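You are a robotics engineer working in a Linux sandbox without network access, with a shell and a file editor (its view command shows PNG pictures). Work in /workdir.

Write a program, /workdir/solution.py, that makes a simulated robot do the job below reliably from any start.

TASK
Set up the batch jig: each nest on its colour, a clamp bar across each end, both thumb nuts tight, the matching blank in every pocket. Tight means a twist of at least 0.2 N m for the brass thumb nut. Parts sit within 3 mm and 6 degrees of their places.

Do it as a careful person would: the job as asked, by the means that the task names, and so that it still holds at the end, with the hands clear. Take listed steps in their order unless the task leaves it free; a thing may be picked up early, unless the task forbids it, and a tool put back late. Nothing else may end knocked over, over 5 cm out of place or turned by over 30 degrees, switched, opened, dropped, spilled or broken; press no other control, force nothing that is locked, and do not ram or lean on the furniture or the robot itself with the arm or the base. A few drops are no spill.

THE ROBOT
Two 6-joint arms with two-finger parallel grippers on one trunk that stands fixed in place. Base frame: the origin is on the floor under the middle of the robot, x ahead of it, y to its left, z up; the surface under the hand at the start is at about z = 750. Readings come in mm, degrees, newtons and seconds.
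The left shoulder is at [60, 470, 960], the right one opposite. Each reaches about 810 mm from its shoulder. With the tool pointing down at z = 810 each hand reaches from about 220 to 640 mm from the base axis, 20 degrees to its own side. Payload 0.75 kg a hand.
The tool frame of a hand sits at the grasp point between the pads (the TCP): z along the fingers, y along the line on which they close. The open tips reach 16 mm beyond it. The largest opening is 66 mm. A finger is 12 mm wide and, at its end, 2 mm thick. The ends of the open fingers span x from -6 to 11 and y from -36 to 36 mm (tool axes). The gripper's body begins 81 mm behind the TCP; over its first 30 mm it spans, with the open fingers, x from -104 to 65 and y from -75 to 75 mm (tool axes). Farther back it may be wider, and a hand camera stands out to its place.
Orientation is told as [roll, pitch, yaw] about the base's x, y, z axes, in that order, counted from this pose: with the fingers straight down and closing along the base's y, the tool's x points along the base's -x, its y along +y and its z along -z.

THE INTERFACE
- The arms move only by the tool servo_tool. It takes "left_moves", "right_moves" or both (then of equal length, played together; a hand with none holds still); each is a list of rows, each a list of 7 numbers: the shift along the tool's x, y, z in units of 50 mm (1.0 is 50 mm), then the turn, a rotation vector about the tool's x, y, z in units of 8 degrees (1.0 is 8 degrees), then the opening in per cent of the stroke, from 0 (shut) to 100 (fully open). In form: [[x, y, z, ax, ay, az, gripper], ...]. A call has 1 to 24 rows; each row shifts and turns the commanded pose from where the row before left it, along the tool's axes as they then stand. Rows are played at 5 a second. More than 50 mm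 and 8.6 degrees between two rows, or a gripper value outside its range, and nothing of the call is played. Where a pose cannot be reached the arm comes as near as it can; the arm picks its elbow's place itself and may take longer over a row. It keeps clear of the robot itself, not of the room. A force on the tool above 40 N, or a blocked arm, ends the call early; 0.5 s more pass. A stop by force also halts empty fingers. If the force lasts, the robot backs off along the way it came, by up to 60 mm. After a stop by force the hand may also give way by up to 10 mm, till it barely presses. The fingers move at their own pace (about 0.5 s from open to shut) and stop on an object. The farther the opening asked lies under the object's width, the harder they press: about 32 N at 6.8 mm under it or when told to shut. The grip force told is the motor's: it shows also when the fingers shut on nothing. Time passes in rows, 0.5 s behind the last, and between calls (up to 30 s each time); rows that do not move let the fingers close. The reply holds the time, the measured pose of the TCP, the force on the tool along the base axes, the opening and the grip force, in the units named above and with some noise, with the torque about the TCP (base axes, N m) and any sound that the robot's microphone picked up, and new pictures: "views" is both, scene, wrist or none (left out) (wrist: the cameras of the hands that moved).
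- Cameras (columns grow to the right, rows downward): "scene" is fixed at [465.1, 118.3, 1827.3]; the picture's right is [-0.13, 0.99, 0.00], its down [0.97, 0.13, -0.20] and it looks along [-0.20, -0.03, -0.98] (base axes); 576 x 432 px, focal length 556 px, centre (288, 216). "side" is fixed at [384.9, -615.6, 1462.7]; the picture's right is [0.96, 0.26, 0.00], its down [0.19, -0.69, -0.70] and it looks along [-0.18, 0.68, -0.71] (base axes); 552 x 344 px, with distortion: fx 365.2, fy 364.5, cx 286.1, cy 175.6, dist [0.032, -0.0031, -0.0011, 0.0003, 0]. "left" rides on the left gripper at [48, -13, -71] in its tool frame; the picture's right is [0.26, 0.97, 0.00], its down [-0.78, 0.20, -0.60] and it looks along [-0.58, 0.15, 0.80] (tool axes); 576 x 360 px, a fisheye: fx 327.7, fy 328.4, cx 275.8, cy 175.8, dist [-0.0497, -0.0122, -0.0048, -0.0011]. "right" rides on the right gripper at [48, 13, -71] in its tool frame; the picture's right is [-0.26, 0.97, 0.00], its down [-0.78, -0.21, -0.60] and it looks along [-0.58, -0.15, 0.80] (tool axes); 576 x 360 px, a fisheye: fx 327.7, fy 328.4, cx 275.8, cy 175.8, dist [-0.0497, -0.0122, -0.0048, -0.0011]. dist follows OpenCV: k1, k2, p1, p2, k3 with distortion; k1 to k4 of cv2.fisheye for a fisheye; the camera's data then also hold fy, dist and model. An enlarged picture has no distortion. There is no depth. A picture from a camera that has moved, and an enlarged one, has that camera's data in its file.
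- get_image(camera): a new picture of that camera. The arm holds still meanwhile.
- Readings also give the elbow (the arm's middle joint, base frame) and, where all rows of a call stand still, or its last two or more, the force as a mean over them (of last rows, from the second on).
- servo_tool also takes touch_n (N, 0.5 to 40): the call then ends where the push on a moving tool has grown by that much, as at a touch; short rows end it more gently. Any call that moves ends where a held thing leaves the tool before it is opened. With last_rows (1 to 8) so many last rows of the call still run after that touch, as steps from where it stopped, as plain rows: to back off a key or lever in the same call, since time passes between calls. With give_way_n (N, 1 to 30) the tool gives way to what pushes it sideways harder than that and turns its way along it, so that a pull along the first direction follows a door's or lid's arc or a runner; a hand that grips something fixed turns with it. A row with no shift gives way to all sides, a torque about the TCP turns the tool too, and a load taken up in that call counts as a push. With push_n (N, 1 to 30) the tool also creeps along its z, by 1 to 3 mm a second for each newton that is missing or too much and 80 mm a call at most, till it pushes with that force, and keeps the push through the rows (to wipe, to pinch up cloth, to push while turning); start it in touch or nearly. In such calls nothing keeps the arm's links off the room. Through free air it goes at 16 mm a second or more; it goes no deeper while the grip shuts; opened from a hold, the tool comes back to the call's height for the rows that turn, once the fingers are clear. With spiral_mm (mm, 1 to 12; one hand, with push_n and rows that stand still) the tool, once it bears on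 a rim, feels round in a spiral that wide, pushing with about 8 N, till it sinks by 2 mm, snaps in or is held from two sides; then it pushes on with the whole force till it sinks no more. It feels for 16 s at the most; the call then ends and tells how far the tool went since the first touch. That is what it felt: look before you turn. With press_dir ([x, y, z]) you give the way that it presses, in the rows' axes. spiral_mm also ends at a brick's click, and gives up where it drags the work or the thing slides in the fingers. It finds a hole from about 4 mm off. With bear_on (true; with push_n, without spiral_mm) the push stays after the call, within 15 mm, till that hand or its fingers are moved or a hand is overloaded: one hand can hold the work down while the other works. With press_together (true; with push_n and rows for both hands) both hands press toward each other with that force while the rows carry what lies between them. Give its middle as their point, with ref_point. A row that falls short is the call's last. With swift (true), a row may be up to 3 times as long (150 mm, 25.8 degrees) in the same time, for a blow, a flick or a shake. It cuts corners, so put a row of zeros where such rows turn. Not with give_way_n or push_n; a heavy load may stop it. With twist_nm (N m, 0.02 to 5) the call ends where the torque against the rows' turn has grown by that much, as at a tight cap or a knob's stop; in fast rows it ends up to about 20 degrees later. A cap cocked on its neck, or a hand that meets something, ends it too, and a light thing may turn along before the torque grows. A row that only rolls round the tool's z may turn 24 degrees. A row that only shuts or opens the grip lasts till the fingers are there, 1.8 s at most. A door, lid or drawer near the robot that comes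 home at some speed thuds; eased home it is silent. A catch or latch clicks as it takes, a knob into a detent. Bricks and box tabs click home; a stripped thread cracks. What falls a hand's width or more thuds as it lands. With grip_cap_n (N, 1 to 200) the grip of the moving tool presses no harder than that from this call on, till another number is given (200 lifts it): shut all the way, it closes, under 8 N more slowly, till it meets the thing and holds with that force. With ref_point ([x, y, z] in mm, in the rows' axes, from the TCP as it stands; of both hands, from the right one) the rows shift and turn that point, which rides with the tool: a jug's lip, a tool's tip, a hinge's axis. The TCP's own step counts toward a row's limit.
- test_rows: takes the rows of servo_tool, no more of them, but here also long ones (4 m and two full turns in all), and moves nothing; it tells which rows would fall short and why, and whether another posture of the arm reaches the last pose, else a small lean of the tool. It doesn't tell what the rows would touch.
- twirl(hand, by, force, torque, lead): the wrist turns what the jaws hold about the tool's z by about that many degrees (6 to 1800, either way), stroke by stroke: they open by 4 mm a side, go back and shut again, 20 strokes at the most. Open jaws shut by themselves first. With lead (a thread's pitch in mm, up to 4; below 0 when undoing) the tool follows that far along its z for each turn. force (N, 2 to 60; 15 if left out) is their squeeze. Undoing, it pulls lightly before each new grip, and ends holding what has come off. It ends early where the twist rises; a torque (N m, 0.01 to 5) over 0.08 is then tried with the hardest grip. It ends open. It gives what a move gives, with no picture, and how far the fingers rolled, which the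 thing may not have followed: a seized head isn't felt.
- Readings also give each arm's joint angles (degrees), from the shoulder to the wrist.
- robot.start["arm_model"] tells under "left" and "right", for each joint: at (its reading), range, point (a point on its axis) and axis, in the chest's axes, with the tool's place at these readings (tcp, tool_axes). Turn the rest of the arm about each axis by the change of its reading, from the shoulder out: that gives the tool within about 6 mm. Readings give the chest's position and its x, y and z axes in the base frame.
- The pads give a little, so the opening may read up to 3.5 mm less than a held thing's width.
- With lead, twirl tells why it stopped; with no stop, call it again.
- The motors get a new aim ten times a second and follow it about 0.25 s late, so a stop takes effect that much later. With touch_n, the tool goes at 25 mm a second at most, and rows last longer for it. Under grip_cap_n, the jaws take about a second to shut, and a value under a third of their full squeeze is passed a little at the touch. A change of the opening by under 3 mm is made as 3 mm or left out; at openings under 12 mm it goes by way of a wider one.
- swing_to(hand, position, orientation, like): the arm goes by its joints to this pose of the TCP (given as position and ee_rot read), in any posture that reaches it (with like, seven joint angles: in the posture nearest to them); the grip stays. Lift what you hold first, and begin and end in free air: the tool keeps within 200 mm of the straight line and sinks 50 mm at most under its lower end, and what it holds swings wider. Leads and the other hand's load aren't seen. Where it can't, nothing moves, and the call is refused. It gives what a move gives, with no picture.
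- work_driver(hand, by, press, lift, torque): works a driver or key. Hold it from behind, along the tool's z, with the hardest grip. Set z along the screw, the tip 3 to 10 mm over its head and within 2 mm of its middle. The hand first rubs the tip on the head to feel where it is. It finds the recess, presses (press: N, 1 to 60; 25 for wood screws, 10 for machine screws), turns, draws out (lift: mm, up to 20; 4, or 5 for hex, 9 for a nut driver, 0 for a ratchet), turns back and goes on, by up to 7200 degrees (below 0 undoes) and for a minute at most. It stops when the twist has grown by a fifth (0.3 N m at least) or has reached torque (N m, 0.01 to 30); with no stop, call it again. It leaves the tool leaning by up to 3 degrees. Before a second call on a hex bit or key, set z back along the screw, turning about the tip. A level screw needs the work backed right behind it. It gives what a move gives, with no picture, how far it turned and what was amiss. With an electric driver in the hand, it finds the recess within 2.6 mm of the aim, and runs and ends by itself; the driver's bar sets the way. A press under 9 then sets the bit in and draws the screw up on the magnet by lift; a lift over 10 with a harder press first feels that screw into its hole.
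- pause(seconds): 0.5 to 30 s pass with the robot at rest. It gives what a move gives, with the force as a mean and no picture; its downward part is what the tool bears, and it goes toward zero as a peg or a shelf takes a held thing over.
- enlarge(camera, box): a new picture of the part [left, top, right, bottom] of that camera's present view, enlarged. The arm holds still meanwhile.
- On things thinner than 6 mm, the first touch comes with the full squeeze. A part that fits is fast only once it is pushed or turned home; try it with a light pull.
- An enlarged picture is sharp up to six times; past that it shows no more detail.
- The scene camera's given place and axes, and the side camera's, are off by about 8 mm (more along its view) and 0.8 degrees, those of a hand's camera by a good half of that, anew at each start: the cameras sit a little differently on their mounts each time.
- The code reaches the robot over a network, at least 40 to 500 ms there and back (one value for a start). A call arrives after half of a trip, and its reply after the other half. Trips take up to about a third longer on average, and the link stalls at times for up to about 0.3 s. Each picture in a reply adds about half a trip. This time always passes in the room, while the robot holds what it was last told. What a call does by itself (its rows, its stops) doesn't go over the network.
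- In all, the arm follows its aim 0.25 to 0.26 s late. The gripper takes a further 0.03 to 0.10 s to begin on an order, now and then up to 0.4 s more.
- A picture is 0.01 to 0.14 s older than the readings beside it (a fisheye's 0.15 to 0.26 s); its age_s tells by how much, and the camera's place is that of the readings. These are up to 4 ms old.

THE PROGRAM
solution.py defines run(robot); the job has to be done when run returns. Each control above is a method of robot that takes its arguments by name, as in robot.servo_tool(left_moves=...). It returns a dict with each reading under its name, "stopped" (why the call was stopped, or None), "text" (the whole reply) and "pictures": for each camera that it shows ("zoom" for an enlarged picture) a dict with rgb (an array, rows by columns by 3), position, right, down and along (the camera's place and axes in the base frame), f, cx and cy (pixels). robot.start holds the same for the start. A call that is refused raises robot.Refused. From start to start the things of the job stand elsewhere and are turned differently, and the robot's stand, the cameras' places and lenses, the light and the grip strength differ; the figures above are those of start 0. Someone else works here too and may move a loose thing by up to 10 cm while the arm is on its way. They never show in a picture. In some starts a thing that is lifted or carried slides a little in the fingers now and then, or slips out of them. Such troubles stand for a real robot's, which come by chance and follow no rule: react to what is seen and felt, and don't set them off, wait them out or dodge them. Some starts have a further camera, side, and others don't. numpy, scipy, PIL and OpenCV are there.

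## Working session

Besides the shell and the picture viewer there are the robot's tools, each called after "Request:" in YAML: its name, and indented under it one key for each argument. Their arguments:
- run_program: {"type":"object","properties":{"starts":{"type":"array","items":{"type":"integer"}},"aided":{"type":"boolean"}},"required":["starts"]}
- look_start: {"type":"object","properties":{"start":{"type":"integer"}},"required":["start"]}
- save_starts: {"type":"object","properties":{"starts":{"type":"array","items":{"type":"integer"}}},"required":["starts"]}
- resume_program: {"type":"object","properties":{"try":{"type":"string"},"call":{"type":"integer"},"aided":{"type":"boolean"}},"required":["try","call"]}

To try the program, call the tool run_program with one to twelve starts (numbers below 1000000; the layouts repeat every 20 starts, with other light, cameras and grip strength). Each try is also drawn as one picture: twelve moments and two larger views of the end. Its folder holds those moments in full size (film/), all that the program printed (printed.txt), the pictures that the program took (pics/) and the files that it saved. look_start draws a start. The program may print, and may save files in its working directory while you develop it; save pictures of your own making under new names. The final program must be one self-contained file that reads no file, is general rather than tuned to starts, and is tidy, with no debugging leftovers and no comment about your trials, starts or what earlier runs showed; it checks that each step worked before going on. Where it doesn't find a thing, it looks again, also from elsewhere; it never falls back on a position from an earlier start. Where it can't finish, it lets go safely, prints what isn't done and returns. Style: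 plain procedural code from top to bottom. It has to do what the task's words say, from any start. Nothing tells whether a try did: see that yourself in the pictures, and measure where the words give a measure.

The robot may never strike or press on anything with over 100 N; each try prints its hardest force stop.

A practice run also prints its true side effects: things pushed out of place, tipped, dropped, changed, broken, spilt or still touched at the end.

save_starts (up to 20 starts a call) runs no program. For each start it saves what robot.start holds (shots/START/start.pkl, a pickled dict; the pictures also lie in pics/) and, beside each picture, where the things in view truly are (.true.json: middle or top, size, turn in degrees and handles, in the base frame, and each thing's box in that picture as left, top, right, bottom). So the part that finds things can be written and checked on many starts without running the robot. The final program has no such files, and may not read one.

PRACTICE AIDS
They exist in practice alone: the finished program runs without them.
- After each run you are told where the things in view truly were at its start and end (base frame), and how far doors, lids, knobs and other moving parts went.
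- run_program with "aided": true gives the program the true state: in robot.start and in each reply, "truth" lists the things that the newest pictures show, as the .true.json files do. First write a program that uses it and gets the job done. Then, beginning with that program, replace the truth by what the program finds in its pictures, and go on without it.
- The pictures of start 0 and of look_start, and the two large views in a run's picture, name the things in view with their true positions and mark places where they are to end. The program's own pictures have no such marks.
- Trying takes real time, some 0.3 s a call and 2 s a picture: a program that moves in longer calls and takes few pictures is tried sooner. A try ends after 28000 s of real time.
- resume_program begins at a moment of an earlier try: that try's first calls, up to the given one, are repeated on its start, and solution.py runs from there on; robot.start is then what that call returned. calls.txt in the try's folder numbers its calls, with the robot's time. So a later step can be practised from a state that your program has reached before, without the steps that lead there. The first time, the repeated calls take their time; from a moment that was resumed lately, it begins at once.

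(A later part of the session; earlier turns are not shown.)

Request:
run_program:
  starts: [5,11,12,13,14,15,16,17,18,19]
  aided: true

```text
start 5: the program ran to its end; ended at 2173 s after 1604 calls; force stops 0; side effects: jig square0 is still touched; picture: runs/029_start5/film.png
truly, at the start (base frame, mm): jig plate middle [540.0, 40.0, 771.0], turned -90.0 degrees; red nest middle [528.0, 290.0, 755.0], turned 1.0 degrees; brass seal middle [546.0, -190.0, 762.0], turned 145.0 degrees; brass seal middle [415.0, 142.0, 762.0], turned -108.0 degrees; brass seal middle [467.0, -175.0, 762.0], turned 37.0 degrees; blue nest middle [502.0, 377.0, 755.0], turned 176.0 degrees; aluminium cube middle [415.0, -17.0, 762.0], turned -13.0 degrees; aluminium cube middle [439.0, -274.0, 762.0], turned -36.0 degrees; aluminium cube middle [413.0, 57.0, 762.0], turned -11.0 degrees; green nest middle [511.0, 209.0, 755.0], turned -1.0 degrees; copper hexagon middle [583.0, -486.0, 762.0], turned 24.0 degrees; copper hexagon middle [399.0, -95.0, 762.0], turned 166.0 degrees; copper hexagon middle [494.0, -246.0, 762.0], turned -3.0 degrees; clamp bar middle [526.0, -332.0, 755.0], turned -5.0 degrees; clamp bar middle [465.0, -388.0, 755.0], turned -179.0 degrees; brass thumb nut middle [414.0, -174.0, 760.0], turned -156.0 degrees
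truly, at the end (base frame, mm): jig plate middle [527.0, -3.0, 771.0], turned -94.0 degrees; red nest middle [482.0, 1.0, 769.0], turned 86.0 degrees; brass seal middle [546.0, -190.0, 762.0], turned 145.0 degrees; brass seal middle [415.0, 142.0, 762.0], turned -108.0 degrees; brass seal middle [467.0, -175.0, 762.0], turned 37.0 degrees; blue nest middle [527.0, -2.0, 769.0], turned -94.0 degrees; aluminium cube middle [188.0, -538.0, 1061.0], turned -31.0 degrees; aluminium cube middle [439.0, -274.0, 762.0], turned -36.0 degrees; aluminium cube middle [413.0, 57.0, 762.0], turned -11.0 degrees; green nest middle [572.0, -6.0, 769.0], turned -94.0 degrees; copper hexagon middle [583.0, -486.0, 762.0], turned 24.0 degrees; copper hexagon middle [397.0, -99.0, 762.0], turned 164.0 degrees; copper hexagon middle [494.0, -246.0, 762.0], turned -3.0 degrees; clamp bar middle [533.0, 81.0, 779.0], turned -4.0 degrees; clamp bar middle [521.0, -87.0, 779.0], turned -4.0 degrees; brass thumb nut middle [520.0, -86.0, 794.0], turned 61.0 degrees
1599 2172.4 END done 7/16 real 4037s cpu 128s

start 11: the program ran to its end; ended at 2393 s after 2036 calls; force stops 0; side effects: jig round2 on the floor; picture: runs/029_start11/film.png
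truly, at the start (base frame, mm): jig plate middle [490.0, 40.0, 771.0], turned -90.0 degrees; red nest middle [452.0, 291.0, 755.0], turned 0.0 degrees; brass seal middle [541.0, -222.0, 762.0], turned -95.0 degrees; brass seal middle [379.0, 36.0, 762.0], turned 173.0 degrees; brass seal middle [386.0, -337.0, 762.0], turned -70.0 degrees; blue nest middle [465.0, 367.0, 755.0], turned -8.0 degrees; aluminium cube middle [451.0, -220.0, 762.0], turned -165.0 degrees; aluminium cube middle [439.0, -166.0, 762.0], turned -179.0 degrees; aluminium cube middle [513.0, -175.0, 762.0], turned -41.0 degrees; green nest middle [445.0, 207.0, 755.0], turned -172.0 degrees; copper hexagon middle [458.0, -105.0, 762.0], turned 4.0 degrees; copper hexagon middle [359.0, -210.0, 762.0], turned -26.0 degrees; copper hexagon middle [451.0, -410.0, 762.0], turned -40.0 degrees; clamp bar middle [505.0, -274.0, 755.0], turned 4.0 degrees; clamp bar middle [486.0, -351.0, 755.0], turned 12.0 degrees; brass thumb nut middle [370.0, -77.0, 760.0], turned 70.0 degrees
truly, at the end (base frame, mm): jig plate middle [490.0, 40.0, 771.0], turned -90.0 degrees; red nest middle [444.0, 40.0, 769.0], turned -90.0 degrees; brass seal middle [597.0, -529.0, 763.0], turned 103.0 degrees; brass seal middle [444.0, 40.0, 778.0], turned 38.0 degrees; brass seal middle [1090.0, -314.0, 13.0], turned 40.0 degrees; blue nest middle [489.0, 40.0, 769.0], turned 90.0 degrees; aluminium cube middle [490.0, 88.0, 776.0], turned -90.0 degrees; aluminium cube middle [490.0, 40.0, 776.0], turned 90.0 degrees; aluminium cube middle [490.0, -7.0, 776.0], turned -91.0 degrees; green nest middle [535.0, 39.0, 769.0], turned -90.0 degrees; copper hexagon middle [535.0, 39.0, 776.0], turned -30.0 degrees; copper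 hexagon middle [535.0, 87.0, 776.0], turned -150.0 degrees; copper hexagon middle [535.0, -8.0, 776.0], turned -151.0 degrees; clamp bar middle [490.0, 124.0, 779.0], turned -180.0 degrees; clamp bar middle [490.0, -44.0, 779.0], turned 0.0 degrees; brass thumb nut middle [489.0, -44.0, 794.0], turned 166.0 degrees
2032 2393.1 END done 15/16 real 3362s cpu 195s

start 12: the program ran to its end; ended at 211 s after 190 calls; force stops 0; side effects: none; picture: runs/029_start12/film.png
truly, at the start (base frame, mm): jig plate middle [313.0, 148.0, 771.0], turned -88.0 degrees; red nest middle [320.0, 375.0, 755.0], turned -2.0 degrees; brass seal middle [206.0, -155.0, 762.0], turned -154.0 degrees; brass seal middle [392.0, -138.0, 762.0], turned -176.0 degrees; brass seal middle [227.0, -257.0, 762.0], turned 129.0 degrees; blue nest middle [320.0, 447.0, 755.0], turned 4.0 degrees; aluminium cube middle [391.0, -22.0, 762.0], turned -9.0 degrees; aluminium cube middle [345.0, -36.0, 762.0], turned 109.0 degrees; aluminium cube middle [224.0, -50.0, 762.0], turned -29.0 degrees; green nest middle [320.0, 312.0, 755.0], turned 0.0 degrees; copper hexagon middle [299.0, -76.0, 762.0], turned -84.0 degrees; copper hexagon middle [292.0, -7.0, 762.0], turned -66.0 degrees; copper hexagon middle [378.0, -87.0, 762.0], turned 149.0 degrees; clamp bar middle [358.0, -184.0, 755.0], turned 3.0 degrees; clamp bar middle [355.0, -249.0, 755.0], turned 150.0 degrees; brass thumb nut middle [293.0, -127.0, 760.0], turned 175.0 degrees
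truly, at the end (base frame, mm): jig plate middle [313.0, 148.0, 771.0], turned -88.0 degrees; red nest middle [320.0, 375.0, 755.0], turned -2.0 degrees; brass seal middle [206.0, -155.0, 762.0], turned -154.0 degrees; brass seal middle [392.0, -138.0, 762.0], turned -176.0 degrees; brass seal middle [227.0, -257.0, 762.0], turned 129.0 degrees; blue nest middle [320.0, 447.0, 755.0], turned 4.0 degrees; aluminium cube middle [391.0, -22.0, 762.0], turned -9.0 degrees; aluminium cube middle [345.0, -36.0, 762.0], turned 109.0 degrees; aluminium cube middle [224.0, -50.0, 762.0], turned -29.0 degrees; green nest middle [320.0, 312.0, 755.0], turned 0.0 degrees; copper hexagon middle [299.0, -76.0, 762.0], turned -84.0 degrees; copper hexagon middle [292.0, -7.0, 762.0], turned -66.0 degrees; copper hexagon middle [378.0, -87.0, 762.0], turned 149.0 degrees; clamp bar middle [358.0, -184.0, 755.0], turned 3.0 degrees; clamp bar middle [355.0, -249.0, 755.0], turned 150.0 degrees; brass thumb nut middle [293.0, -127.0, 760.0], turned 175.0 degrees
 173  210.8 END done 0/16 real 287s cpu 62s

start 13: the program ran to its end; ended at 3676 s after 3760 calls; force stops 0; side effects: none; picture: runs/029_start13/film.png
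truly, at the start (base frame, mm): jig plate middle [440.0, 90.0, 771.0], turned -90.0 degrees; red nest middle [405.0, 323.0, 755.0], turned 0.0 degrees; brass seal middle [318.0, 192.0, 762.0], turned 24.0 degrees; brass seal middle [329.0, -121.0, 762.0], turned 106.0 degrees; brass seal middle [310.0, 20.0, 762.0], turned 130.0 degrees; blue nest middle [426.0, 408.0, 755.0], turned -8.0 degrees; aluminium cube middle [324.0, -222.0, 762.0], turned 94.0 degrees; aluminium cube middle [495.0, -112.0, 762.0], turned -103.0 degrees; aluminium cube middle [507.0, -352.0, 762.0], turned 45.0 degrees; green nest middle [442.0, 251.0, 755.0], turned 2.0 degrees; copper hexagon middle [389.0, -104.0, 762.0], turned -128.0 degrees; copper hexagon middle [321.0, -35.0, 762.0], turned -159.0 degrees; copper hexagon middle [388.0, -165.0, 762.0], turned 125.0 degrees; clamp bar middle [457.0, -242.0, 755.0], turned 3.0 degrees; clamp bar middle [378.0, -387.0, 755.0], turned -82.0 degrees; brass thumb nut middle [482.0, -189.0, 760.0], turned 84.0 degrees
truly, at the end (base frame, mm): jig plate middle [440.0, 90.0, 771.0], turned -90.0 degrees; red nest middle [395.0, 90.0, 769.0], turned -90.0 degrees; brass seal middle [395.0, 44.0, 777.0], turned 108.0 degrees; brass seal middle [329.0, -121.0, 762.0], turned 106.0 degrees; brass seal middle [328.0, 20.0, 762.0], turned -53.0 degrees; blue nest middle [440.0, 90.0, 769.0], turned -90.0 degrees; aluminium cube middle [440.0, 43.0, 776.0], turned -90.0 degrees; aluminium cube middle [495.0, -112.0, 762.0], turned -103.0 degrees; aluminium cube middle [441.0, 138.0, 776.0], turned 0.0 degrees; green nest middle [485.0, 90.0, 769.0], turned -90.0 degrees; copper hexagon middle [485.0, 137.0, 776.0], turned -29.0 degrees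; copper hexagon middle [485.0, 43.0, 776.0], turned 90.0 degrees; copper hexagon middle [485.0, 90.0, 776.0], turned 151.0 degrees; clamp bar middle [440.0, 174.0, 779.0], turned 0.0 degrees; clamp bar middle [440.0, 6.0, 779.0], turned 0.0 degrees; brass thumb nut middle [440.0, 6.0, 794.0], turned 99.0 degrees
3759 3675.5 END done 13/16 real 6346s cpu 255s

start 14: the program ran to its end; ended at 309 s after 204 calls; force stops 0; side effects: none; picture: runs/029_start14/film.png
truly, at the start (base frame, mm): jig plate middle [340.0, 190.0, 771.0], turned -90.0 degrees; red nest middle [311.0, 439.0, 755.0], turned -2.0 degrees; brass seal middle [228.0, 231.0, 762.0], turned -12.0 degrees; brass seal middle [254.0, -27.0, 762.0], turned 107.0 degrees; brass seal middle [306.0, 40.0, 762.0], turned 171.0 degrees; blue nest middle [322.0, 523.0, 755.0], turned -2.0 degrees; aluminium cube middle [386.0, -262.0, 762.0], turned -56.0 degrees; aluminium cube middle [213.0, 104.0, 762.0], turned -40.0 degrees; aluminium cube middle [235.0, 34.0, 762.0], turned -155.0 degrees; green nest middle [301.0, 363.0, 755.0], turned 0.0 degrees; copper hexagon middle [382.0, -160.0, 762.0], turned -1.0 degrees; copper hexagon middle [225.0, -83.0, 762.0], turned 17.0 degrees; copper hexagon middle [391.0, -10.0, 762.0], turned 33.0 degrees; clamp bar middle [327.0, -91.0, 755.0], turned 106.0 degrees; clamp bar middle [222.0, -247.0, 755.0], turned -76.0 degrees; brass thumb nut middle [332.0, -229.0, 760.0], turned 87.0 degrees
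truly, at the end (base frame, mm): jig plate middle [340.0, 190.0, 771.0], turned -90.0 degrees; red nest middle [311.0, 439.0, 755.0], turned -2.0 degrees; brass seal middle [228.0, 231.0, 762.0], turned -12.0 degrees; brass seal middle [254.0, -27.0, 762.0], turned 107.0 degrees; brass seal middle [306.0, 40.0, 762.0], turned 171.0 degrees; blue nest middle [322.0, 523.0, 755.0], turned -2.0 degrees; aluminium cube middle [386.0, -262.0, 762.0], turned -56.0 degrees; aluminium cube middle [213.0, 104.0, 762.0], turned -40.0 degrees; aluminium cube middle [235.0, 34.0, 762.0], turned -155.0 degrees; green nest middle [301.0, 363.0, 755.0], turned 0.0 degrees; copper hexagon middle [382.0, -160.0, 762.0], turned -1.0 degrees; copper hexagon middle [225.0, -83.0, 762.0], turned 17.0 degrees; copper hexagon middle [391.0, -10.0, 762.0], turned 33.0 degrees; clamp bar middle [327.0, -91.0, 755.0], turned 106.0 degrees; clamp bar middle [222.0, -247.0, 755.0], turned -76.0 degrees; brass thumb nut middle [332.0, -229.0, 760.0], turned 87.0 degrees
 180  309.0 END done 0/16 real 352s cpu 65s

start 15: the program ran to its end; ended at 3040 s after 3061 calls; force stops 0; side effects: none; picture: runs/029_start15/film.png
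truly, at the start (base frame, mm): jig plate middle [490.0, 190.0, 771.0], turned -90.0 degrees; red nest middle [469.0, 444.0, 755.0], turned 2.0 degrees; brass seal middle [436.0, -51.0, 762.0], turned -84.0 degrees; brass seal middle [485.0, -26.0, 762.0], turned 119.0 degrees; brass seal middle [542.0, -19.0, 762.0], turned 47.0 degrees; blue nest middle [460.0, 510.0, 755.0], turned -2.0 degrees; aluminium cube middle [365.0, 106.0, 762.0], turned 31.0 degrees; aluminium cube middle [371.0, -53.0, 762.0], turned 62.0 degrees; aluminium cube middle [399.0, -170.0, 762.0], turned 74.0 degrees; green nest middle [499.0, 342.0, 755.0], turned 1.0 degrees; copper hexagon middle [430.0, -235.0, 762.0], turned 25.0 degrees; copper hexagon middle [381.0, 16.0, 762.0], turned 18.0 degrees; copper hexagon middle [513.0, -293.0, 762.0], turned -69.0 degrees; clamp bar middle [509.0, -119.0, 755.0], turned 1.0 degrees; clamp bar middle [513.0, -176.0, 755.0], turned 0.0 degrees; brass thumb nut middle [373.0, 184.0, 760.0], turned 112.0 degrees
truly, at the end (base frame, mm): jig plate middle [490.0, 190.0, 771.0], turned -90.0 degrees; red nest middle [445.0, 189.0, 769.0], turned -90.0 degrees; brass seal middle [373.0, -3.0, 762.0], turned 0.0 degrees; brass seal middle [485.0, -26.0, 762.0], turned 119.0 degrees; brass seal middle [542.0, -19.0, 762.0], turned 47.0 degrees; blue nest middle [490.0, 190.0, 769.0], turned -90.0 degrees; aluminium cube middle [490.0, 143.0, 776.0], turned -91.0 degrees; aluminium cube middle [490.0, 237.0, 776.0], turned 0.0 degrees; aluminium cube middle [399.0, -170.0, 762.0], turned 74.0 degrees; green nest middle [535.0, 190.0, 769.0], turned 90.0 degrees; copper hexagon middle [430.0, -235.0, 762.0], turned 25.0 degrees; copper hexagon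 middle [535.0, 142.0, 776.0], turned -90.0 degrees; copper hexagon middle [535.0, 236.0, 776.0], turned -30.0 degrees; clamp bar middle [490.0, 106.0, 779.0], turned 0.0 degrees; clamp bar middle [490.0, 274.0, 779.0], turned -179.0 degrees; brass thumb nut middle [490.0, 274.0, 794.0], turned 49.0 degrees
3061 3040.1 END done 11/16 real 5208s cpu 227s

start 16: the program ran to its end; ended at 557 s after 510 calls; force stops 0; side effects: none; picture: runs/029_start16/film.png
truly, at the start (base frame, mm): jig plate middle [440.0, 190.0, 771.0], turned -90.0 degrees; red nest middle [414.0, 429.0, 755.0], turned 7.0 degrees; brass seal middle [389.0, -10.0, 762.0], turned -2.0 degrees; brass seal middle [372.0, -75.0, 762.0], turned -53.0 degrees; brass seal middle [323.0, 139.0, 762.0], turned 24.0 degrees; blue nest middle [427.0, 513.0, 755.0], turned -3.0 degrees; aluminium cube middle [312.0, -54.0, 762.0], turned 134.0 degrees; aluminium cube middle [309.0, 206.0, 762.0], turned -32.0 degrees; aluminium cube middle [369.0, -213.0, 762.0], turned 135.0 degrees; green nest middle [438.0, 343.0, 755.0], turned 2.0 degrees; copper hexagon middle [508.0, 1.0, 762.0], turned -165.0 degrees; copper hexagon middle [294.0, -1.0, 762.0], turned 136.0 degrees; copper hexagon middle [444.0, 27.0, 762.0], turned 110.0 degrees; clamp bar middle [473.0, -97.0, 755.0], turned -110.0 degrees; clamp bar middle [510.0, -288.0, 755.0], turned -102.0 degrees; brass thumb nut middle [294.0, -143.0, 760.0], turned 178.0 degrees
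truly, at the end (base frame, mm): jig plate middle [440.0, 190.0, 771.0], turned -90.0 degrees; red nest middle [395.0, 190.0, 769.0], turned 90.0 degrees; brass seal middle [389.0, -10.0, 762.0], turned -2.0 degrees; brass seal middle [372.0, -75.0, 762.0], turned -53.0 degrees; brass seal middle [326.0, 169.0, 762.0], turned 22.0 degrees; blue nest middle [440.0, 190.0, 769.0], turned 90.0 degrees; aluminium cube middle [312.0, -54.0, 762.0], turned 134.0 degrees; aluminium cube middle [309.0, 206.0, 762.0], turned -32.0 degrees; aluminium cube middle [369.0, -213.0, 762.0], turned 135.0 degrees; green nest middle [486.0, 190.0, 769.0], turned -90.0 degrees; copper hexagon middle [508.0, 1.0, 762.0], turned -165.0 degrees; copper hexagon middle [294.0, -1.0, 762.0], turned 136.0 degrees; copper hexagon middle [444.0, 27.0, 762.0], turned 110.0 degrees; clamp bar middle [441.0, 274.0, 779.0], turned 0.0 degrees; clamp bar middle [510.0, -288.0, 755.0], turned -102.0 degrees; brass thumb nut middle [294.0, -143.0, 760.0], turned 178.0 degrees
 510  557.0 END done 4/16 real 746s cpu 101s

start 17: the program ran to its end; ended at 4158 s after 3493 calls; force stops 0; side effects: none; picture: runs/029_start17/film.png
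truly, at the start (base frame, mm): jig plate middle [363.0, 38.0, 771.0], turned -3.0 degrees; red nest middle [354.0, 273.0, 755.0], turned 0.0 degrees; brass seal middle [361.0, -95.0, 762.0], turned 108.0 degrees; brass seal middle [419.0, -183.0, 762.0], turned 104.0 degrees; brass seal middle [352.0, -219.0, 762.0], turned 81.0 degrees; blue nest middle [380.0, 366.0, 755.0], turned 1.0 degrees; aluminium cube middle [291.0, -78.0, 762.0], turned -28.0 degrees; aluminium cube middle [300.0, -359.0, 762.0], turned -4.0 degrees; aluminium cube middle [452.0, -124.0, 762.0], turned -35.0 degrees; green nest middle [365.0, 167.0, 755.0], turned -2.0 degrees; copper hexagon middle [281.0, -216.0, 762.0], turned 117.0 degrees; copper hexagon middle [291.0, -152.0, 762.0], turned 96.0 degrees; copper hexagon middle [313.0, -298.0, 762.0], turned 104.0 degrees; clamp bar middle [414.0, -270.0, 755.0], turned 8.0 degrees; clamp bar middle [310.0, -419.0, 755.0], turned -14.0 degrees; brass thumb nut middle [260.0, -274.0, 760.0], turned -144.0 degrees
truly, at the end (base frame, mm): jig plate middle [363.0, 38.0, 771.0], turned -3.0 degrees; red nest middle [360.0, -7.0, 769.0], turned 177.0 degrees; brass seal middle [361.0, -8.0, 779.0], turned -139.0 degrees; brass seal middle [407.0, -10.0, 776.0], turned 70.0 degrees; brass seal middle [313.0, -5.0, 776.0], turned -11.0 degrees; blue nest middle [363.0, 38.0, 769.0], turned 177.0 degrees; aluminium cube middle [410.0, 35.0, 776.0], turned 86.0 degrees; aluminium cube middle [363.0, 38.0, 776.0], turned 86.0 degrees; aluminium cube middle [317.0, 41.0, 776.0], turned -3.0 degrees; green nest middle [365.0, 83.0, 769.0], turned -3.0 degrees; copper hexagon middle [365.0, 83.0, 776.0], turned 56.0 degrees; copper hexagon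 middle [412.0, 80.0, 776.0], turned -123.0 degrees; copper hexagon middle [319.0, 86.0, 776.0], turned 56.0 degrees; clamp bar middle [447.0, 33.0, 779.0], turned -93.0 degrees; clamp bar middle [279.0, 43.0, 779.0], turned 87.0 degrees; brass thumb nut middle [279.0, 43.0, 794.0], turned -171.0 degrees
3492 4157.9 END done 16/16 real 6897s cpu 278s

start 18: the program ran to its end; ended at 2809 s after 2703 calls; force stops 0; side effects: none; picture: runs/029_start18/film.png
truly, at the start (base frame, mm): jig plate middle [440.0, 140.0, 771.0], turned -90.0 degrees; red nest middle [421.0, 378.0, 755.0], turned -6.0 degrees; brass seal middle [373.0, -25.0, 762.0], turned 96.0 degrees; brass seal middle [300.0, -207.0, 762.0], turned -108.0 degrees; brass seal middle [504.0, -54.0, 762.0], turned 169.0 degrees; blue nest middle [428.0, 451.0, 755.0], turned 2.0 degrees; aluminium cube middle [358.0, -347.0, 762.0], turned 104.0 degrees; aluminium cube middle [313.0, 3.0, 762.0], turned -139.0 degrees; aluminium cube middle [311.0, 217.0, 762.0], turned 56.0 degrees; green nest middle [390.0, 308.0, 755.0], turned -1.0 degrees; copper hexagon middle [356.0, -83.0, 762.0], turned -172.0 degrees; copper hexagon middle [334.0, -295.0, 762.0], turned -167.0 degrees; copper hexagon middle [482.0, -127.0, 762.0], turned -100.0 degrees; clamp bar middle [466.0, -199.0, 755.0], turned 0.0 degrees; clamp bar middle [361.0, -145.0, 755.0], turned -10.0 degrees; brass thumb nut middle [315.0, 65.0, 760.0], turned 82.0 degrees
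truly, at the end (base frame, mm): jig plate middle [440.0, 140.0, 771.0], turned -90.0 degrees; red nest middle [395.0, 139.0, 769.0], turned -90.0 degrees; brass seal middle [395.0, 186.0, 777.0], turned -20.0 degrees; brass seal middle [395.0, 139.0, 777.0], turned -42.0 degrees; brass seal middle [394.0, 92.0, 778.0], turned -119.0 degrees; blue nest middle [440.0, 139.0, 769.0], turned -90.0 degrees; aluminium cube middle [440.0, 139.0, 776.0], turned -1.0 degrees; aluminium cube middle [441.0, 186.0, 776.0], turned -91.0 degrees; aluminium cube middle [439.0, 92.0, 776.0], turned 179.0 degrees; green nest middle [485.0, 140.0, 769.0], turned -90.0 degrees; copper hexagon middle [484.0, 187.0, 776.0], turned -31.0 degrees; copper hexagon middle [484.0, 139.0, 776.0], turned 29.0 degrees; copper hexagon middle [485.0, 93.0, 776.0], turned -31.0 degrees; clamp bar middle [440.0, 56.0, 779.0], turned 0.0 degrees; clamp bar middle [440.0, 223.0, 779.0], turned 0.0 degrees; brass thumb nut middle [440.0, 56.0, 794.0], turned 173.0 degrees
2701 2808.7 END done 16/16 real 4304s cpu 195s

start 19: the program ran to its end; ended at 1684 s after 1445 calls; force stops 0; side effects: none; picture: runs/029_start19/film.png
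truly, at the start (base frame, mm): jig plate middle [490.0, -10.0, 771.0], turned -90.0 degrees; red nest middle [442.0, 235.0, 755.0], turned 4.0 degrees; brass seal middle [362.0, -44.0, 762.0], turned -93.0 degrees; brass seal middle [403.0, -365.0, 762.0], turned -108.0 degrees; brass seal middle [499.0, -528.0, 762.0], turned 42.0 degrees; blue nest middle [458.0, 321.0, 755.0], turned 6.0 degrees; aluminium cube middle [347.0, 72.0, 762.0], turned 130.0 degrees; aluminium cube middle [427.0, -199.0, 762.0], turned -32.0 degrees; aluminium cube middle [364.0, -218.0, 762.0], turned 3.0 degrees; green nest middle [462.0, 163.0, 755.0], turned -1.0 degrees; copper hexagon middle [367.0, -438.0, 762.0], turned 172.0 degrees; copper hexagon middle [449.0, -272.0, 762.0], turned -14.0 degrees; copper hexagon middle [541.0, -196.0, 762.0], turned 100.0 degrees; clamp bar middle [510.0, -347.0, 755.0], turned -5.0 degrees; clamp bar middle [512.0, -390.0, 755.0], turned -4.0 degrees; brass thumb nut middle [375.0, -148.0, 760.0], turned -62.0 degrees
truly, at the end (base frame, mm): jig plate middle [490.0, -10.0, 771.0], turned -90.0 degrees; red nest middle [445.0, -10.0, 769.0], turned 90.0 degrees; brass seal middle [445.0, 37.0, 776.0], turned -30.0 degrees; brass seal middle [445.0, -57.0, 778.0], turned -52.0 degrees; brass seal middle [444.0, -10.0, 778.0], turned -89.0 degrees; blue nest middle [490.0, -11.0, 769.0], turned 90.0 degrees; aluminium cube middle [490.0, 37.0, 776.0], turned 180.0 degrees; aluminium cube middle [490.0, -58.0, 776.0], turned 89.0 degrees; aluminium cube middle [490.0, -11.0, 776.0], turned -90.0 degrees; green nest middle [535.0, -10.0, 769.0], turned -90.0 degrees; copper hexagon middle [535.0, -57.0, 776.0], turned 90.0 degrees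; copper hexagon middle [535.0, 37.0, 776.0], turned 89.0 degrees; copper hexagon middle [535.0, -10.0, 776.0], turned 150.0 degrees; clamp bar middle [490.0, 74.0, 779.0], turned 180.0 degrees; clamp bar middle [490.0, -94.0, 779.0], turned 180.0 degrees; brass thumb nut middle [490.0, -94.0, 794.0], turned 140.0 degrees
1443 1684.3 END done 16/16 real 2542s cpu 96s
```

```bash
cd /workdir/runs; for s in 5 11 12 13 14 15 16 17 18 19; do echo "== $s"; grep -E "PRINT|CRASH|Traceback|REFUSED|SOUND" 029_start$s/log.txt | cut -c1-170 | awk '{k=$0; sub(/^ *[0-9]+ +[0-9.]+ +/,"",k); if (k==p) c++; else {if (c) print "   (x" c+1 ")"; c=0; print}; p=k}' | head -24; done
```

```text
== 5
  72  118.3         REFUSED swing_to {'hand': 'left', 'position': [179.3, 539.6, 1064.8], 'orientation': [0.0, -1.5, 30.0], 'like': [-30.3, -43.6, 0.0, 124.8, -0.0, 97.3,
 501  680.5       REFUSED swing_to {'hand': 'left', 'position': [493.1, 232.6, 868.2], 'orientation': [-0.9, 26.2, 30.8], 'like': [20.5, 44.8, 0.0, 61.5, 20.8, 90.2, 48.5
 501  680.5         REFUSED swing_to {'hand': 'left', 'position': [488.6, 90.2, 890.5], 'orientation': [3.0, -8.8, -94.5], 'like': [39.7, 43.6, 0.0, 55.7, 5.7, 73.2, -55.
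 816 1089.9 PRINT Looking again: the nut does not get tight
   (x2)
1255 1713.7       REFUSED swing_to {'hand': 'right', 'position': [532.9, -10.4, 898.3], 'orientation': [-5.3, -37.3, 95.3], 'like': [36.0, 53.8, 0.0, 42.5, 32.3, 61.9, -6
1327 1814.3 PRINT Looking again: the jig is not where it was
1361 1858.1 PRINT Looking again: the cube finds no ground
   (x7)
1588 2155.8         REFUSED swing_to {'hand': 'right', 'position': [406.1, -5.5, 879.6], 'orientation': [-5.2, -38.7, 97.6], 'like': [44.5, 34.2, 0.0, 83.5, 42.7, 40.8, -
1596 2167.2 PRINT While clearing up: the cube finds no ground
1599 2172.4 PRINT Not done: seal, seal, seal, hexagon, hexagon, hexagon, cube, cube, cube
== 11
 111  148.2 PRINT Looking again: the red nest is not where it was
 247  304.1       REFUSED swing_to {'hand': 'right', 'position': [362.6, 85.1, 818.2], 'orientation': [3.3, 15.4, -86.2], 'like': [59.6, 58.5, 0.0, 42.2, 6.5, 64.8, 144.2
 248  307.2         REFUSED swing_to {'hand': 'right', 'position': [362.6, 85.1, 818.2], 'orientation': [3.3, 15.4, -86.2], 'like': [59.6, 58.5, 0.0, 42.2, 6.5, 64.8, 144
1028 1295.8 PRINT Looking again: the seal does not go into its place
1067 1337.4       REFUSED swing_to {'hand': 'right', 'position': [443.6, -4.2, 851.1], 'orientation': [0.9, 10.5, -176.9], 'like': [53.4, 56.6, 0.0, 38.8, -8.9, 78.7, -12
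1304 1583.5 PRINT Looking again: the seal does not go into its place
1322 1602.0         SOUND heard: thud
1322 1602.0 PRINT Looking again: the right arm was stopped: stopped (right hand): the held thing left the tool; the commanded pose is now the measured one
1323 1603.2 SOUND heard: thud, thud
1394 1688.9       REFUSED swing_to {'hand': 'left', 'position': [370.3, -48.8, 835.9], 'orientation': [5.5, -15.5, -96.5], 'like': [57.3, 48.5, 0.0, 58.4, 6.3, 57.8, -41.
1679 1971.9 PRINT Looking again: the seal does not go into its place
1790 2097.0 PRINT Looking again: the right arm was stopped: stopped (right hand): the held thing left the tool; the commanded pose is now the measured one
1841 2172.1 PRINT Looking again: the seal is not where it was
   (x7)
2032 2393.1 PRINT Not done: seal
== 12
  21   25.5         REFUSED swing_to {'hand': 'left', 'position': [137.6, 400.2, 971.0], 'orientation': [1.6, -34.3, -60.9], 'like': [-55.2, -72.1, 0.0, 157.0, 32.9, 107.
  22   27.1           REFUSED swing_to {'hand': 'left', 'position': [137.6, 400.2, 971.0], 'orientation': [1.6, -34.3, -60.9], 'like': [-55.2, -72.1, 0.0, 157.0, 32.9, 10
  22   27.1 PRINT Looking again: a move was refused: it found no way there; nothing moved
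  42   50.7         REFUSED swing_to {'hand': 'left', 'position': [137.7, 400.2, 971.0], 'orientation': [1.6, -34.3, -60.9], 'like': [-55.2, -72.1, 0.0, 157.0, 32.9, 107.
  43   52.4           REFUSED swing_to {'hand': 'left', 'position': [137.7, 400.2, 971.0], 'orientation': [1.6, -34.3, -60.9], 'like': [-55.2, -72.1, 0.0, 157.0, 32.9, 10
  43   52.4 PRINT Looking again: a move was refused: it found no way there; nothing moved
  63   75.3         REFUSED swing_to {'hand': 'left', 'position': [137.6, 400.2, 971.0], 'orientation': [1.6, -34.3, -60.9], 'like': [-55.2, -72.1, 0.0, 157.0, 32.9, 107.
  64   76.9           REFUSED swing_to {'hand': 'left', 'position': [137.6, 400.2, 971.0], 'orientation': [1.6, -34.3, -60.9], 'like': [-55.2, -72.1, 0.0, 157.0, 32.9, 10
  64   76.9 PRINT Looking again: a move was refused: it found no way there; nothing moved
  84  100.5         REFUSED swing_to {'hand': 'left', 'position': [137.6, 400.2, 971.0], 'orientation': [1.6, -34.3, -60.9], 'like': [-55.2, -72.1, 0.0, 157.0, 32.9, 107.
  85  102.1           REFUSED swing_to {'hand': 'left', 'position': [137.6, 400.2, 971.0], 'orientation': [1.6, -34.3, -60.9], 'like': [-55.2, -72.1, 0.0, 157.0, 32.9, 10
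  85  102.1 PRINT Looking again: a move was refused: it found no way there; nothing moved
 105  125.9         REFUSED swing_to {'hand': 'left', 'position': [137.6, 400.2, 971.0], 'orientation': [1.6, -34.3, -60.9], 'like': [-55.2, -72.1, 0.0, 157.0, 32.9, 107.
 106  127.5           REFUSED swing_to {'hand': 'left', 'position': [137.6, 400.2, 971.0], 'orientation': [1.6, -34.3, -60.9], 'like': [-55.2, -72.1, 0.0, 157.0, 32.9, 10
 106  127.5 PRINT Looking again: a move was refused: it found no way there; nothing moved
 126  151.7         REFUSED swing_to {'hand': 'left', 'position': [137.7, 400.2, 971.0], 'orientation': [1.6, -34.3, -60.9], 'like': [-55.2, -72.1, 0.0, 157.0, 32.9, 107.
 127  153.4           REFUSED swing_to {'hand': 'left', 'position': [137.7, 400.2, 971.0], 'orientation': [1.6, -34.3, -60.9], 'like': [-55.2, -72.1, 0.0, 157.0, 32.9, 10
 127  153.4 PRINT Looking again: a move was refused: it found no way there; nothing moved
 147  178.0         REFUSED swing_to {'hand': 'left', 'position': [137.6, 400.2, 971.0], 'orientation': [1.6, -34.3, -60.9], 'like': [-55.2, -72.1, 0.0, 157.0, 32.9, 107.
 148  179.6           REFUSED swing_to {'hand': 'left', 'position': [137.6, 400.2, 971.0], 'orientation': [1.6, -34.3, -60.9], 'like': [-55.2, -72.1, 0.0, 157.0, 32.9, 10
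 148  179.6 PRINT Looking again: a move was refused: it found no way there; nothing moved
 159  193.3         REFUSED swing_to {'hand': 'left', 'position': [428.7, 125.4, 903.6], 'orientation': [0.6, -20.6, 159.8], 'like': [40.1, 50.6, 0.0, 42.0, 7.7, 106.5, -
 169  204.8         REFUSED swing_to {'hand': 'left', 'position': [137.7, 400.3, 971.0], 'orientation': [1.6, -34.3, -60.9], 'like': [-55.2, -72.1, 0.0, 157.0, 32.9, 107.
 170  206.4           REFUSED swing_to {'hand': 'left', 'position': [137.7, 400.3, 971.0], 'orientation': [1.6, -34.3, -60.9], 'like': [-55.2, -72.1, 0.0, 157.0, 32.9, 10
== 13
 510  638.3       REFUSED swing_to {'hand': 'left', 'position': [489.8, 48.1, 879.0], 'orientation': [-0.4, 9.9, 89.9], 'like': [42.1, 54.2, 0.0, 38.0, 7.2, 81.0, 131.3]}
 821  901.4 PRINT Looking again: the seal does not go into its place
   (x15)
3759 3675.5 PRINT Not done: seal, seal, cube
== 14
  21   34.2         REFUSED swing_to {'hand': 'left', 'position': [162.0, 433.2, 971.9], 'orientation': [1.7, -34.4, -60.9], 'like': [-54.3, -58.9, 0.0, 154.5, 31.8, 97.6
  22   37.1           REFUSED swing_to {'hand': 'left', 'position': [162.0, 433.2, 971.9], 'orientation': [1.7, -34.4, -60.9], 'like': [-54.3, -58.9, 0.0, 154.5, 31.8, 97
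  23   39.0             REFUSED swing_to {'hand': 'left', 'position': [162.0, 433.2, 971.9], 'orientation': [1.7, -34.4, -60.9], 'like': [-54.3, -58.9, 0.0, 154.5, 31.8, 
  23   39.0 PRINT Looking again: a move was refused: it found no way there; nothing moved
  43   71.7         REFUSED swing_to {'hand': 'left', 'position': [162.0, 433.2, 971.9], 'orientation': [1.7, -34.4, -60.9], 'like': [-54.3, -58.9, 0.0, 154.5, 31.8, 97.6
  44   74.5           REFUSED swing_to {'hand': 'left', 'position': [162.0, 433.2, 971.9], 'orientation': [1.7, -34.4, -60.9], 'like': [-54.3, -58.9, 0.0, 154.5, 31.8, 97
  45   76.4             REFUSED swing_to {'hand': 'left', 'position': [162.0, 433.2, 971.9], 'orientation': [1.7, -34.4, -60.9], 'like': [-54.3, -58.9, 0.0, 154.5, 31.8, 
  45   76.4 PRINT Looking again: a move was refused: it found no way there; nothing moved
  65  108.7         REFUSED swing_to {'hand': 'left', 'position': [162.0, 433.2, 971.9], 'orientation': [1.7, -34.4, -60.9], 'like': [-54.3, -58.9, 0.0, 154.5, 31.8, 97.6
  66  111.6           REFUSED swing_to {'hand': 'left', 'position': [162.0, 433.2, 971.9], 'orientation': [1.7, -34.4, -60.9], 'like': [-54.3, -58.9, 0.0, 154.5, 31.8, 97
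  67  113.5             REFUSED swing_to {'hand': 'left', 'position': [162.0, 433.2, 971.9], 'orientation': [1.7, -34.4, -60.9], 'like': [-54.3, -58.9, 0.0, 154.5, 31.8, 
  67  113.5 PRINT Looking again: a move was refused: it found no way there; nothing moved
  87  146.1         REFUSED swing_to {'hand': 'left', 'position': [162.0, 433.2, 971.9], 'orientation': [1.7, -34.4, -60.9], 'like': [-54.3, -58.9, 0.0, 154.5, 31.8, 97.6
  88  149.0           REFUSED swing_to {'hand': 'left', 'position': [162.0, 433.2, 971.9], 'orientation': [1.7, -34.4, -60.9], 'like': [-54.3, -58.9, 0.0, 154.5, 31.8, 97
  89  150.9             REFUSED swing_to {'hand': 'left', 'position': [162.0, 433.2, 971.9], 'orientation': [1.7, -34.4, -60.9], 'like': [-54.3, -58.9, 0.0, 154.5, 31.8, 
  89  150.9 PRINT Looking again: a move was refused: it found no way there; nothing moved
 109  183.8         REFUSED swing_to {'hand': 'left', 'position': [162.0, 433.2, 971.9], 'orientation': [1.7, -34.4, -60.9], 'like': [-54.3, -58.9, 0.0, 154.5, 31.8, 97.6
 110  186.6           REFUSED swing_to {'hand': 'left', 'position': [162.0, 433.2, 971.9], 'orientation': [1.7, -34.4, -60.9], 'like': [-54.3, -58.9, 0.0, 154.5, 31.8, 97
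 111  188.5             REFUSED swing_to {'hand': 'left', 'position': [162.0, 433.2, 971.9], 'orientation': [1.7, -34.4, -60.9], 'like': [-54.3, -58.9, 0.0, 154.5, 31.8, 
 111  188.5 PRINT Looking again: a move was refused: it found no way there; nothing moved
 131  221.7         REFUSED swing_to {'hand': 'left', 'position': [162.0, 433.2, 971.9], 'orientation': [1.7, -34.4, -60.9], 'like': [-54.3, -58.9, 0.0, 154.5, 31.8, 97.6
 132  224.6           REFUSED swing_to {'hand': 'left', 'position': [162.0, 433.2, 971.9], 'orientation': [1.7, -34.4, -60.9], 'like': [-54.3, -58.9, 0.0, 154.5, 31.8, 97
 133  226.6             REFUSED swing_to {'hand': 'left', 'position': [162.0, 433.2, 971.9], 'orientation': [1.7, -34.4, -60.9], 'like': [-54.3, -58.9, 0.0, 154.5, 31.8, 
 133  226.6 PRINT Looking again: a move was refused: it found no way there; nothing moved
== 15
 484  613.5 PRINT Looking again: the nut binds before it is down on the bar
 597  713.0 PRINT Looking again: the hexagon does not sit in its place
 774  915.3 PRINT Looking again: the seal does not go into its place
   (x12)
3061 3040.1 PRINT Not done: seal, seal, seal, hexagon, cube
== 16
 210  215.3 PRINT Looking again: the green nest does not go into its place
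 364  373.5 PRINT Looking again: no bar can be found and brought to its place
   (x8)
 510  557.0 PRINT Not done: bar, nut, nut, seal, seal, seal, hexagon, hexagon, hexagon, cube, cube, cube
== 17
 175  212.1 PRINT Looking again: the red nest does not go into its place
 477  613.4 PRINT Looking again: the nut binds before it is down on the bar
 624  853.5       REFUSED swing_to {'hand': 'left', 'position': [402.8, 26.4, 880.0], 'orientation': [5.0, 7.6, 177.6], 'like': [53.3, 40.3, 0.0, 63.8, -2.9, 67.3, -128.6
 783 1002.6 PRINT Looking again: the cube does not sit in its place
 956 1211.0 PRINT Looking again: the seal does not sit in its place
1033 1307.4 PRINT Looking again: the hexagon does not sit in its place
1149 1443.7 PRINT Looking again: the right arm cannot get there
1432 1813.9 PRINT Looking again: the seal does not go into its place
   (x3)
1868 2294.0 PRINT Looking again: the seal does not sit in its place
2228 2692.1 PRINT Looking again: the right arm cannot get there
2432 2972.9 PRINT Looking again: the seal does not go into its place
   (x4)
3313 3950.3 PRINT Looking again: the right arm cannot get there
3464 4120.9 PRINT Looking again: the seal does not sit in its place
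3492 4157.9 PRINT The jig is set up.
== 18
 264  304.6       REFUSED swing_to {'hand': 'left', 'position': [438.0, 54.9, 860.1], 'orientation': [3.0, 6.2, -177.3], 'like': [48.7, 43.6, 0.0, 61.4, -3.2, 68.8, -127.
 724  868.7 PRINT Looking again: the seal does not sit in its place
 914 1035.2 PRINT Looking again: the seal does not go into its place
1173 1287.2       REFUSED swing_to {'hand': 'left', 'position': [179.3, 539.7, 1066.5], 'orientation': [-0.1, -1.9, 30.1], 'like': [-30.4, -43.8, 0.0, 124.5, 0.1, 97.3, -
1179 1295.7 PRINT Looking again: the seal is not where it was
1354 1458.5 PRINT Looking again: the seal does not go into its place
   (x6)
2701 2808.7 PRINT The jig is set up.
== 19
  74  110.5       REFUSED swing_to {'hand': 'left', 'position': [536.6, 19.1, 879.3], 'orientation': [-2.1, 30.2, 92.2], 'like': [37.0, 56.9, 0.0, 37.3, 23.7, 65.9, 123.8
  75  113.5         REFUSED swing_to {'hand': 'left', 'position': [536.6, 19.1, 879.3], 'orientation': [-2.1, 30.2, 92.2], 'like': [37.0, 56.9, 0.0, 37.3, 23.7, 65.9, 123
 181  226.6 PRINT Looking again: the bar is not where it was
 876 1081.2 PRINT Looking again: the seal does not sit in its place
1278 1501.0 PRINT Looking again: the seal does not go into its place
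1443 1684.3 PRINT The jig is set up.
```

```bash
cd /workdir/runs; grep -n "plan -> seal" 029_start13/log.txt | head -3; awk '$1>=640 && $1<=822' 029_start13/log.txt | grep -v find_jig | cut -c1-190 | head -130
```

```text
371: 625  735.2 plan -> seal SEAT [ 47. -45.] cost 0.60 | ('left', 0, 0) q [ 51.  51.  61.   1.  69. -24.] 
496: 850  929.6 plan -> seal SEAT [ 47. -45.] cost 0.67 | ('left', 0, 0) q [51. 49. 64.  2. 67. 96.] 
618:1061 1116.0 plan -> seal SEAT [ 47. -45.] cost 0.62 | ('left', 0, 0) q [51. 50. 62.  2. 68. -9.] 
 642  753.8 pick -> True gap 26.6 (17 calls 0.2s)
 642  753.8 insert  
 646  757.3   measure_hold -> change [ 0.54  0.34 -0.39  0.07 -0.09 -0.61] share 0.82 gap 26.6 true [396.0, 40.0] z818.0 yaw -153.0 tilt 1 
 652  762.1   approach -> miss [-0.   -0.16  0.35 -0.19  0.26  0.14] 
 654  763.2   measure_hold -> change [-0.09 -0.03  0.15  0.04  0.13 -0.71] share 0.88 gap 26.6 true [395.0, 45.0] z778.0 yaw -152.0 tilt 1 
 655  763.2   sideways -> 0.93 [-0.46  0.73 13.83 -0.19  0.24 -0.75] 
 659  767.0   approach -> miss [-0.48  0.17  0.35 -0.11  0.03  0.16] 
 661  768.0   measure_hold -> change [ 0.16  0.05 -0.18  0.06 -0.16 -0.58] share 0.87 gap 26.6 true [393.0, 45.0] z776.0 yaw -151.0 tilt 1 
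 662  768.0   sideways -> 2.31 [-1.57 -1.32 10.49 -0.07  0.37 -0.74] 
 668  773.5   approach -> miss [-0.03 -0.18  0.37  0.35  0.17  0.02] 
 670  774.6   measure_hold -> change [ 0.12 -0.02 -0.24 -0.15 -0.04 -0.32] share 0.87 gap 26.6 true [395.0, 45.0] z778.0 yaw -151.0 tilt 1 
 671  774.6   sideways -> 0.71 [-0.64  0.18 12.42 -0.59  0.27 -0.24] 
 677  780.1   approach -> miss [ 0.67  0.07 -0.15  0.19  0.17  0.05] 
 679  781.1   measure_hold -> change [-0.28 -0.01  0.4   0.17  0.22 -0.32] share 0.88 gap 26.6 true [394.0, 44.0] z778.0 yaw -151.0 tilt 1 
 680  781.1   sideways -> 1.30 [-0.53 -0.91 13.69  0.11  0.55 -0.47] 
 684  785.0   approach -> miss [ 0.37 -0.21 -0.33 -0.02 -0.25 -0.01] 
 686  786.0   measure_hold -> change [ 0.23 -0.01 -0.32 -0.2  -0.2  -0.27] share 0.89 gap 26.6 true [394.0, 45.0] z777.0 yaw -150.0 tilt 1 
 687  786.0   sideways -> 0.55 [-0.49  0.03 11.94 -0.37 -0.33 -0.16] 
 688  787.3   lower -> short 1.67 drift [ 0.69 -0.04] F [-3.9, 1.7, 3.4] 
 689  788.1   lower -> short 5.38 drift [ 0.38 -0.63] F [-2.9, 2.2, 6.6] 
 693  790.8   measure_hold -> change [ 0.46 -0.08  0.53  0.07 -2.04 -0.25] share 0.87 gap 26.6 true [394.0, 45.0] z779.0 yaw -149.0 tilt 3 
 698  794.6   approach -> miss [ 0.51 -0.   -0.08  0.12 -0.13  0.24] 
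 700  795.7   measure_hold -> change [-0.06  0.05  0.09  0.27  0.   -0.22] share 0.86 gap 26.6 true [394.0, 44.0] z778.0 yaw -150.0 tilt 2 
 701  795.7   sideways -> 1.08 [-0.06 -0.78 13.67  0.16 -0.08 -0.55] 
 707  801.1   approach -> miss [-0.79 -0.42 -0.38  0.04  0.01 -0.07] 
 709  802.2   measure_hold -> change [ 0.05 -0.03 -0.13 -0.21  0.05 -0.24] share 0.85 gap 26.6 true [395.0, 43.0] z778.0 yaw -149.0 tilt 1 
 710  802.2   sideways -> 0.48 [ 0.5   0.   13.54 -0.36  0.12  0.04] 
 711  803.5   lower -> short 1.34 drift [ 0.38 -0.24] F [-0.8, -0.4, 3.4] 
 712  804.3   lower -> short 8.54 drift [0.3 0.1] F [-1.6, 2.4, 14.4] 
 713  815.9       STOPPED servo_tool stopped in row 3 (left hand): it sank and bears again, or is held from two sides; the commanded pose is now the measured one
 713  815.9     play_rows -> q5 -19 M 0.03 at [398.6  27.7 793.5] gap 26.6 F [-1.9, 1.3, -3.9] {'push_n': 4, 'spiral_mm': 3, 'press_dir': [-0.03151199141194546, -0.006817414679094563, 0.9994
 713  815.9   feel_for_pocket -> moved [-0.14  0.56  0.  ] 
 714  816.8   lower -> short -3.54 drift [ 0.26 -0.13] F [-1.2, 0.4, -1.5] 
 715  817.6   lower -> short 3.96 drift [ 0.2 -0. ] F [-3.4, 3.8, 6.1] 
 719  820.3   measure_hold -> change [ 1.43  0.03 -0.55 -0.18 -3.5  -0.92] share 0.87 gap 26.2 true [395.0, 44.0] z777.0 yaw -148.0 tilt 5 
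 724  824.2   approach -> miss [-0.04 -0.04  0.43 -0.13 -0.    0.11] 
 726  825.2   measure_hold -> change [ 0.29  0.13 -0.25  0.22 -0.5  -0.06] share 0.87 gap 26.2 true [394.0, 45.0] z778.0 yaw -148.0 tilt 2 
 727  825.2   sideways -> 0.62 [-0.3  -0.37 12.1   0.38 -0.48 -0.17] 
 733  830.7   approach -> miss [ 0.33 -0.39  1.05  0.12  0.21  0.1 ] 
 735  831.8   measure_hold -> change [-0.02  0.01 -0.01 -0.04  0.09  0.06] share 0.86 gap 26.2 true [394.0, 45.0] z778.0 yaw -148.0 tilt 1 
 736  831.8   sideways -> 0.85 [-0.65 -0.35 12.13 -0.37  0.59 -0.01] 
 742  837.3   approach -> miss [-0.16 -0.28  0.15 -0.18 -0.1   0.27] 
 744  838.4   measure_hold -> change [-0.24 -0.14  0.29 -0.18  0.3  -0.06] share 0.88 gap 26.2 true [394.0, 44.0] z779.0 yaw -148.0 tilt 1 
 745  838.4   sideways -> 0.69 [ 0.19 -0.4  14.12 -0.11  0.18 -0.35] 
 751  843.8   approach -> miss [ 0.4  -0.15 -0.08 -0.01 -0.02  0.17] 
 753  844.9   measure_hold -> change [ 0.21  0.04 -0.27 -0.02 -0.29 -0.06] share 0.87 gap 26.2 true [394.0, 45.0] z778.0 yaw -148.0 tilt 2 
 754  844.9   sideways -> 0.62 [-0.42  0.5  12.51  0.04 -0.24 -0.14] 
 755  846.2   lower -> short 0.83 drift [ 0.98 -0.84] F [-0.4, -1.0, 0.7] 
 756  847.0   lower -> short 7.53 drift [-0.12 -0.81] F [-2.6, 0.1, 8.3] 
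 760  849.6   measure_hold -> change [-0.15 -0.05  0.13 -0.14  0.27  0.01] share 0.88 gap 26.2 true [394.0, 44.0] z779.0 yaw -147.0 tilt 2 
 765  853.4   approach -> miss [-0.05 -0.2  -0.08 -0.18  0.04  0.02] 
 767  854.5   measure_hold -> change [-0.15  0.    0.28  0.19  0.14  0.16] share 0.88 gap 26.2 true [394.0, 43.0] z778.0 yaw -147.0 tilt 2 
 768  854.5   sideways -> 0.91 [-0.27 -0.65 13.65  0.33  0.29  0.12] 
 772  858.3   approach -> miss [-0.2   0.24 -0.38  0.22  0.18  0.24] 
 774  859.4   measure_hold -> change [ 0.12 -0.04 -0.19 -0.22 -0.13 -0.15] share 0.88 gap 26.2 true [395.0, 44.0] z777.0 yaw -148.0 tilt 1 
 775  859.4   sideways -> 0.39 [-0.26  0.3  12.36 -0.52  0.01 -0.26] 
 776  860.6   lower -> short 0.98 drift [ 0.49 -0.24] F [0.4, -2.4, 5.7] 
 777  861.5   lower -> short 8.08 drift [-0.01 -0.3 ] F [-2.2, 1.5, 13.3] 
 781  864.1   measure_hold -> change [ 0.15  0.08 -0.21  0.08 -0.15 -0.17] share 0.89 gap 26.2 true [394.0, 45.0] z779.0 yaw -147.0 tilt 1 
 788  869.6   approach -> miss [ 0.45  0.17  0.38 -0.06  0.01 -0.31] 
 790  870.7   measure_hold -> change [ 0.09  0.08 -0.12  0.13 -0.12  0.02] share 0.87 gap 26.2 true [394.0, 45.0] z777.0 yaw -147.0 tilt 1 
 791  870.7   sideways -> 1.22 [-1.   -0.47 11.63  0.31  0.08  0.23] 
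 795  874.5   approach -> miss [ 0.18  0.21 -0.36  0.17 -0.03  0.11] 
 797  875.5   measure_hold -> change [-0.15 -0.14  0.14 -0.26  0.22 -0.18] share 0.89 gap 26.2 true [395.0, 45.0] z779.0 yaw -147.0 tilt 1 
 798  875.5   sideways -> 0.44 [-0.31  0.06 14.23 -0.68  0.25 -0.28] 
 799  876.8   lower -> short 1.43 drift [ 0.98 -0.55] F [-0.2, -0.8, 1.9] 
 800  877.6   lower -> short 7.73 drift [-0.52 -0.6 ] F [-0.9, -0.2, 12.6] 
 804  880.3   measure_hold -> change [ 0.03  0.02  0.05  0.09 -0.08 -0.05] share 0.89 gap 26.2 true [394.0, 44.0] z778.0 yaw -147.0 tilt 1 
 811  885.7   approach -> miss [ 0.03  0.35  0.28  0.01  0.06 -0.1 ] 
 813  886.8   measure_hold -> change [-0.25 -0.03  0.38  0.09  0.32  0.27] share 0.87 gap 26.2 true [394.0, 44.0] z778.0 yaw -147.0 tilt 2 
 814  886.8   sideways -> 0.43 [ 0.01 -0.18 13.62  0.02  0.34  0.27] 
 815  888.0   lower -> short 1.32 drift [ 1.09 -0.35] F [1.2, -0.7, 6.1] 
 816  888.8   lower -> short 8.53 drift [ 0.5  -0.01] F [-1.6, 5.1, 12.6] 
 817  898.2       STOPPED servo_tool stopped in row 3 (left hand): it sank and bears again, or is held from two sides; the commanded pose is now the measured one
 817  898.2     play_rows -> q5 -17 M 0.06 at [399.2  25.8 793.7] gap 26.2 F [1.8, -3.3, 3.8] {'push_n': 4, 'spiral_mm': 3, 'press_dir': [-0.09464452913320937, -0.027415499899079612, 0.99513
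 817  898.2   feel_for_pocket -> moved [ 0.79 -0.83  0.  ] 
 818  899.0   lower -> short -3.14 drift [0.09 0.21] F [3.1, -2.8, 6.1] 
 819  899.8   lower -> short 4.26 drift [ 0.1 -0. ] F [0.5, 0.9, 11.8] 
 821  901.4   TROUBLE in insert : the seal does not go into its place
 821  901.4 PRINT Looking again: the seal does not go into its place
```

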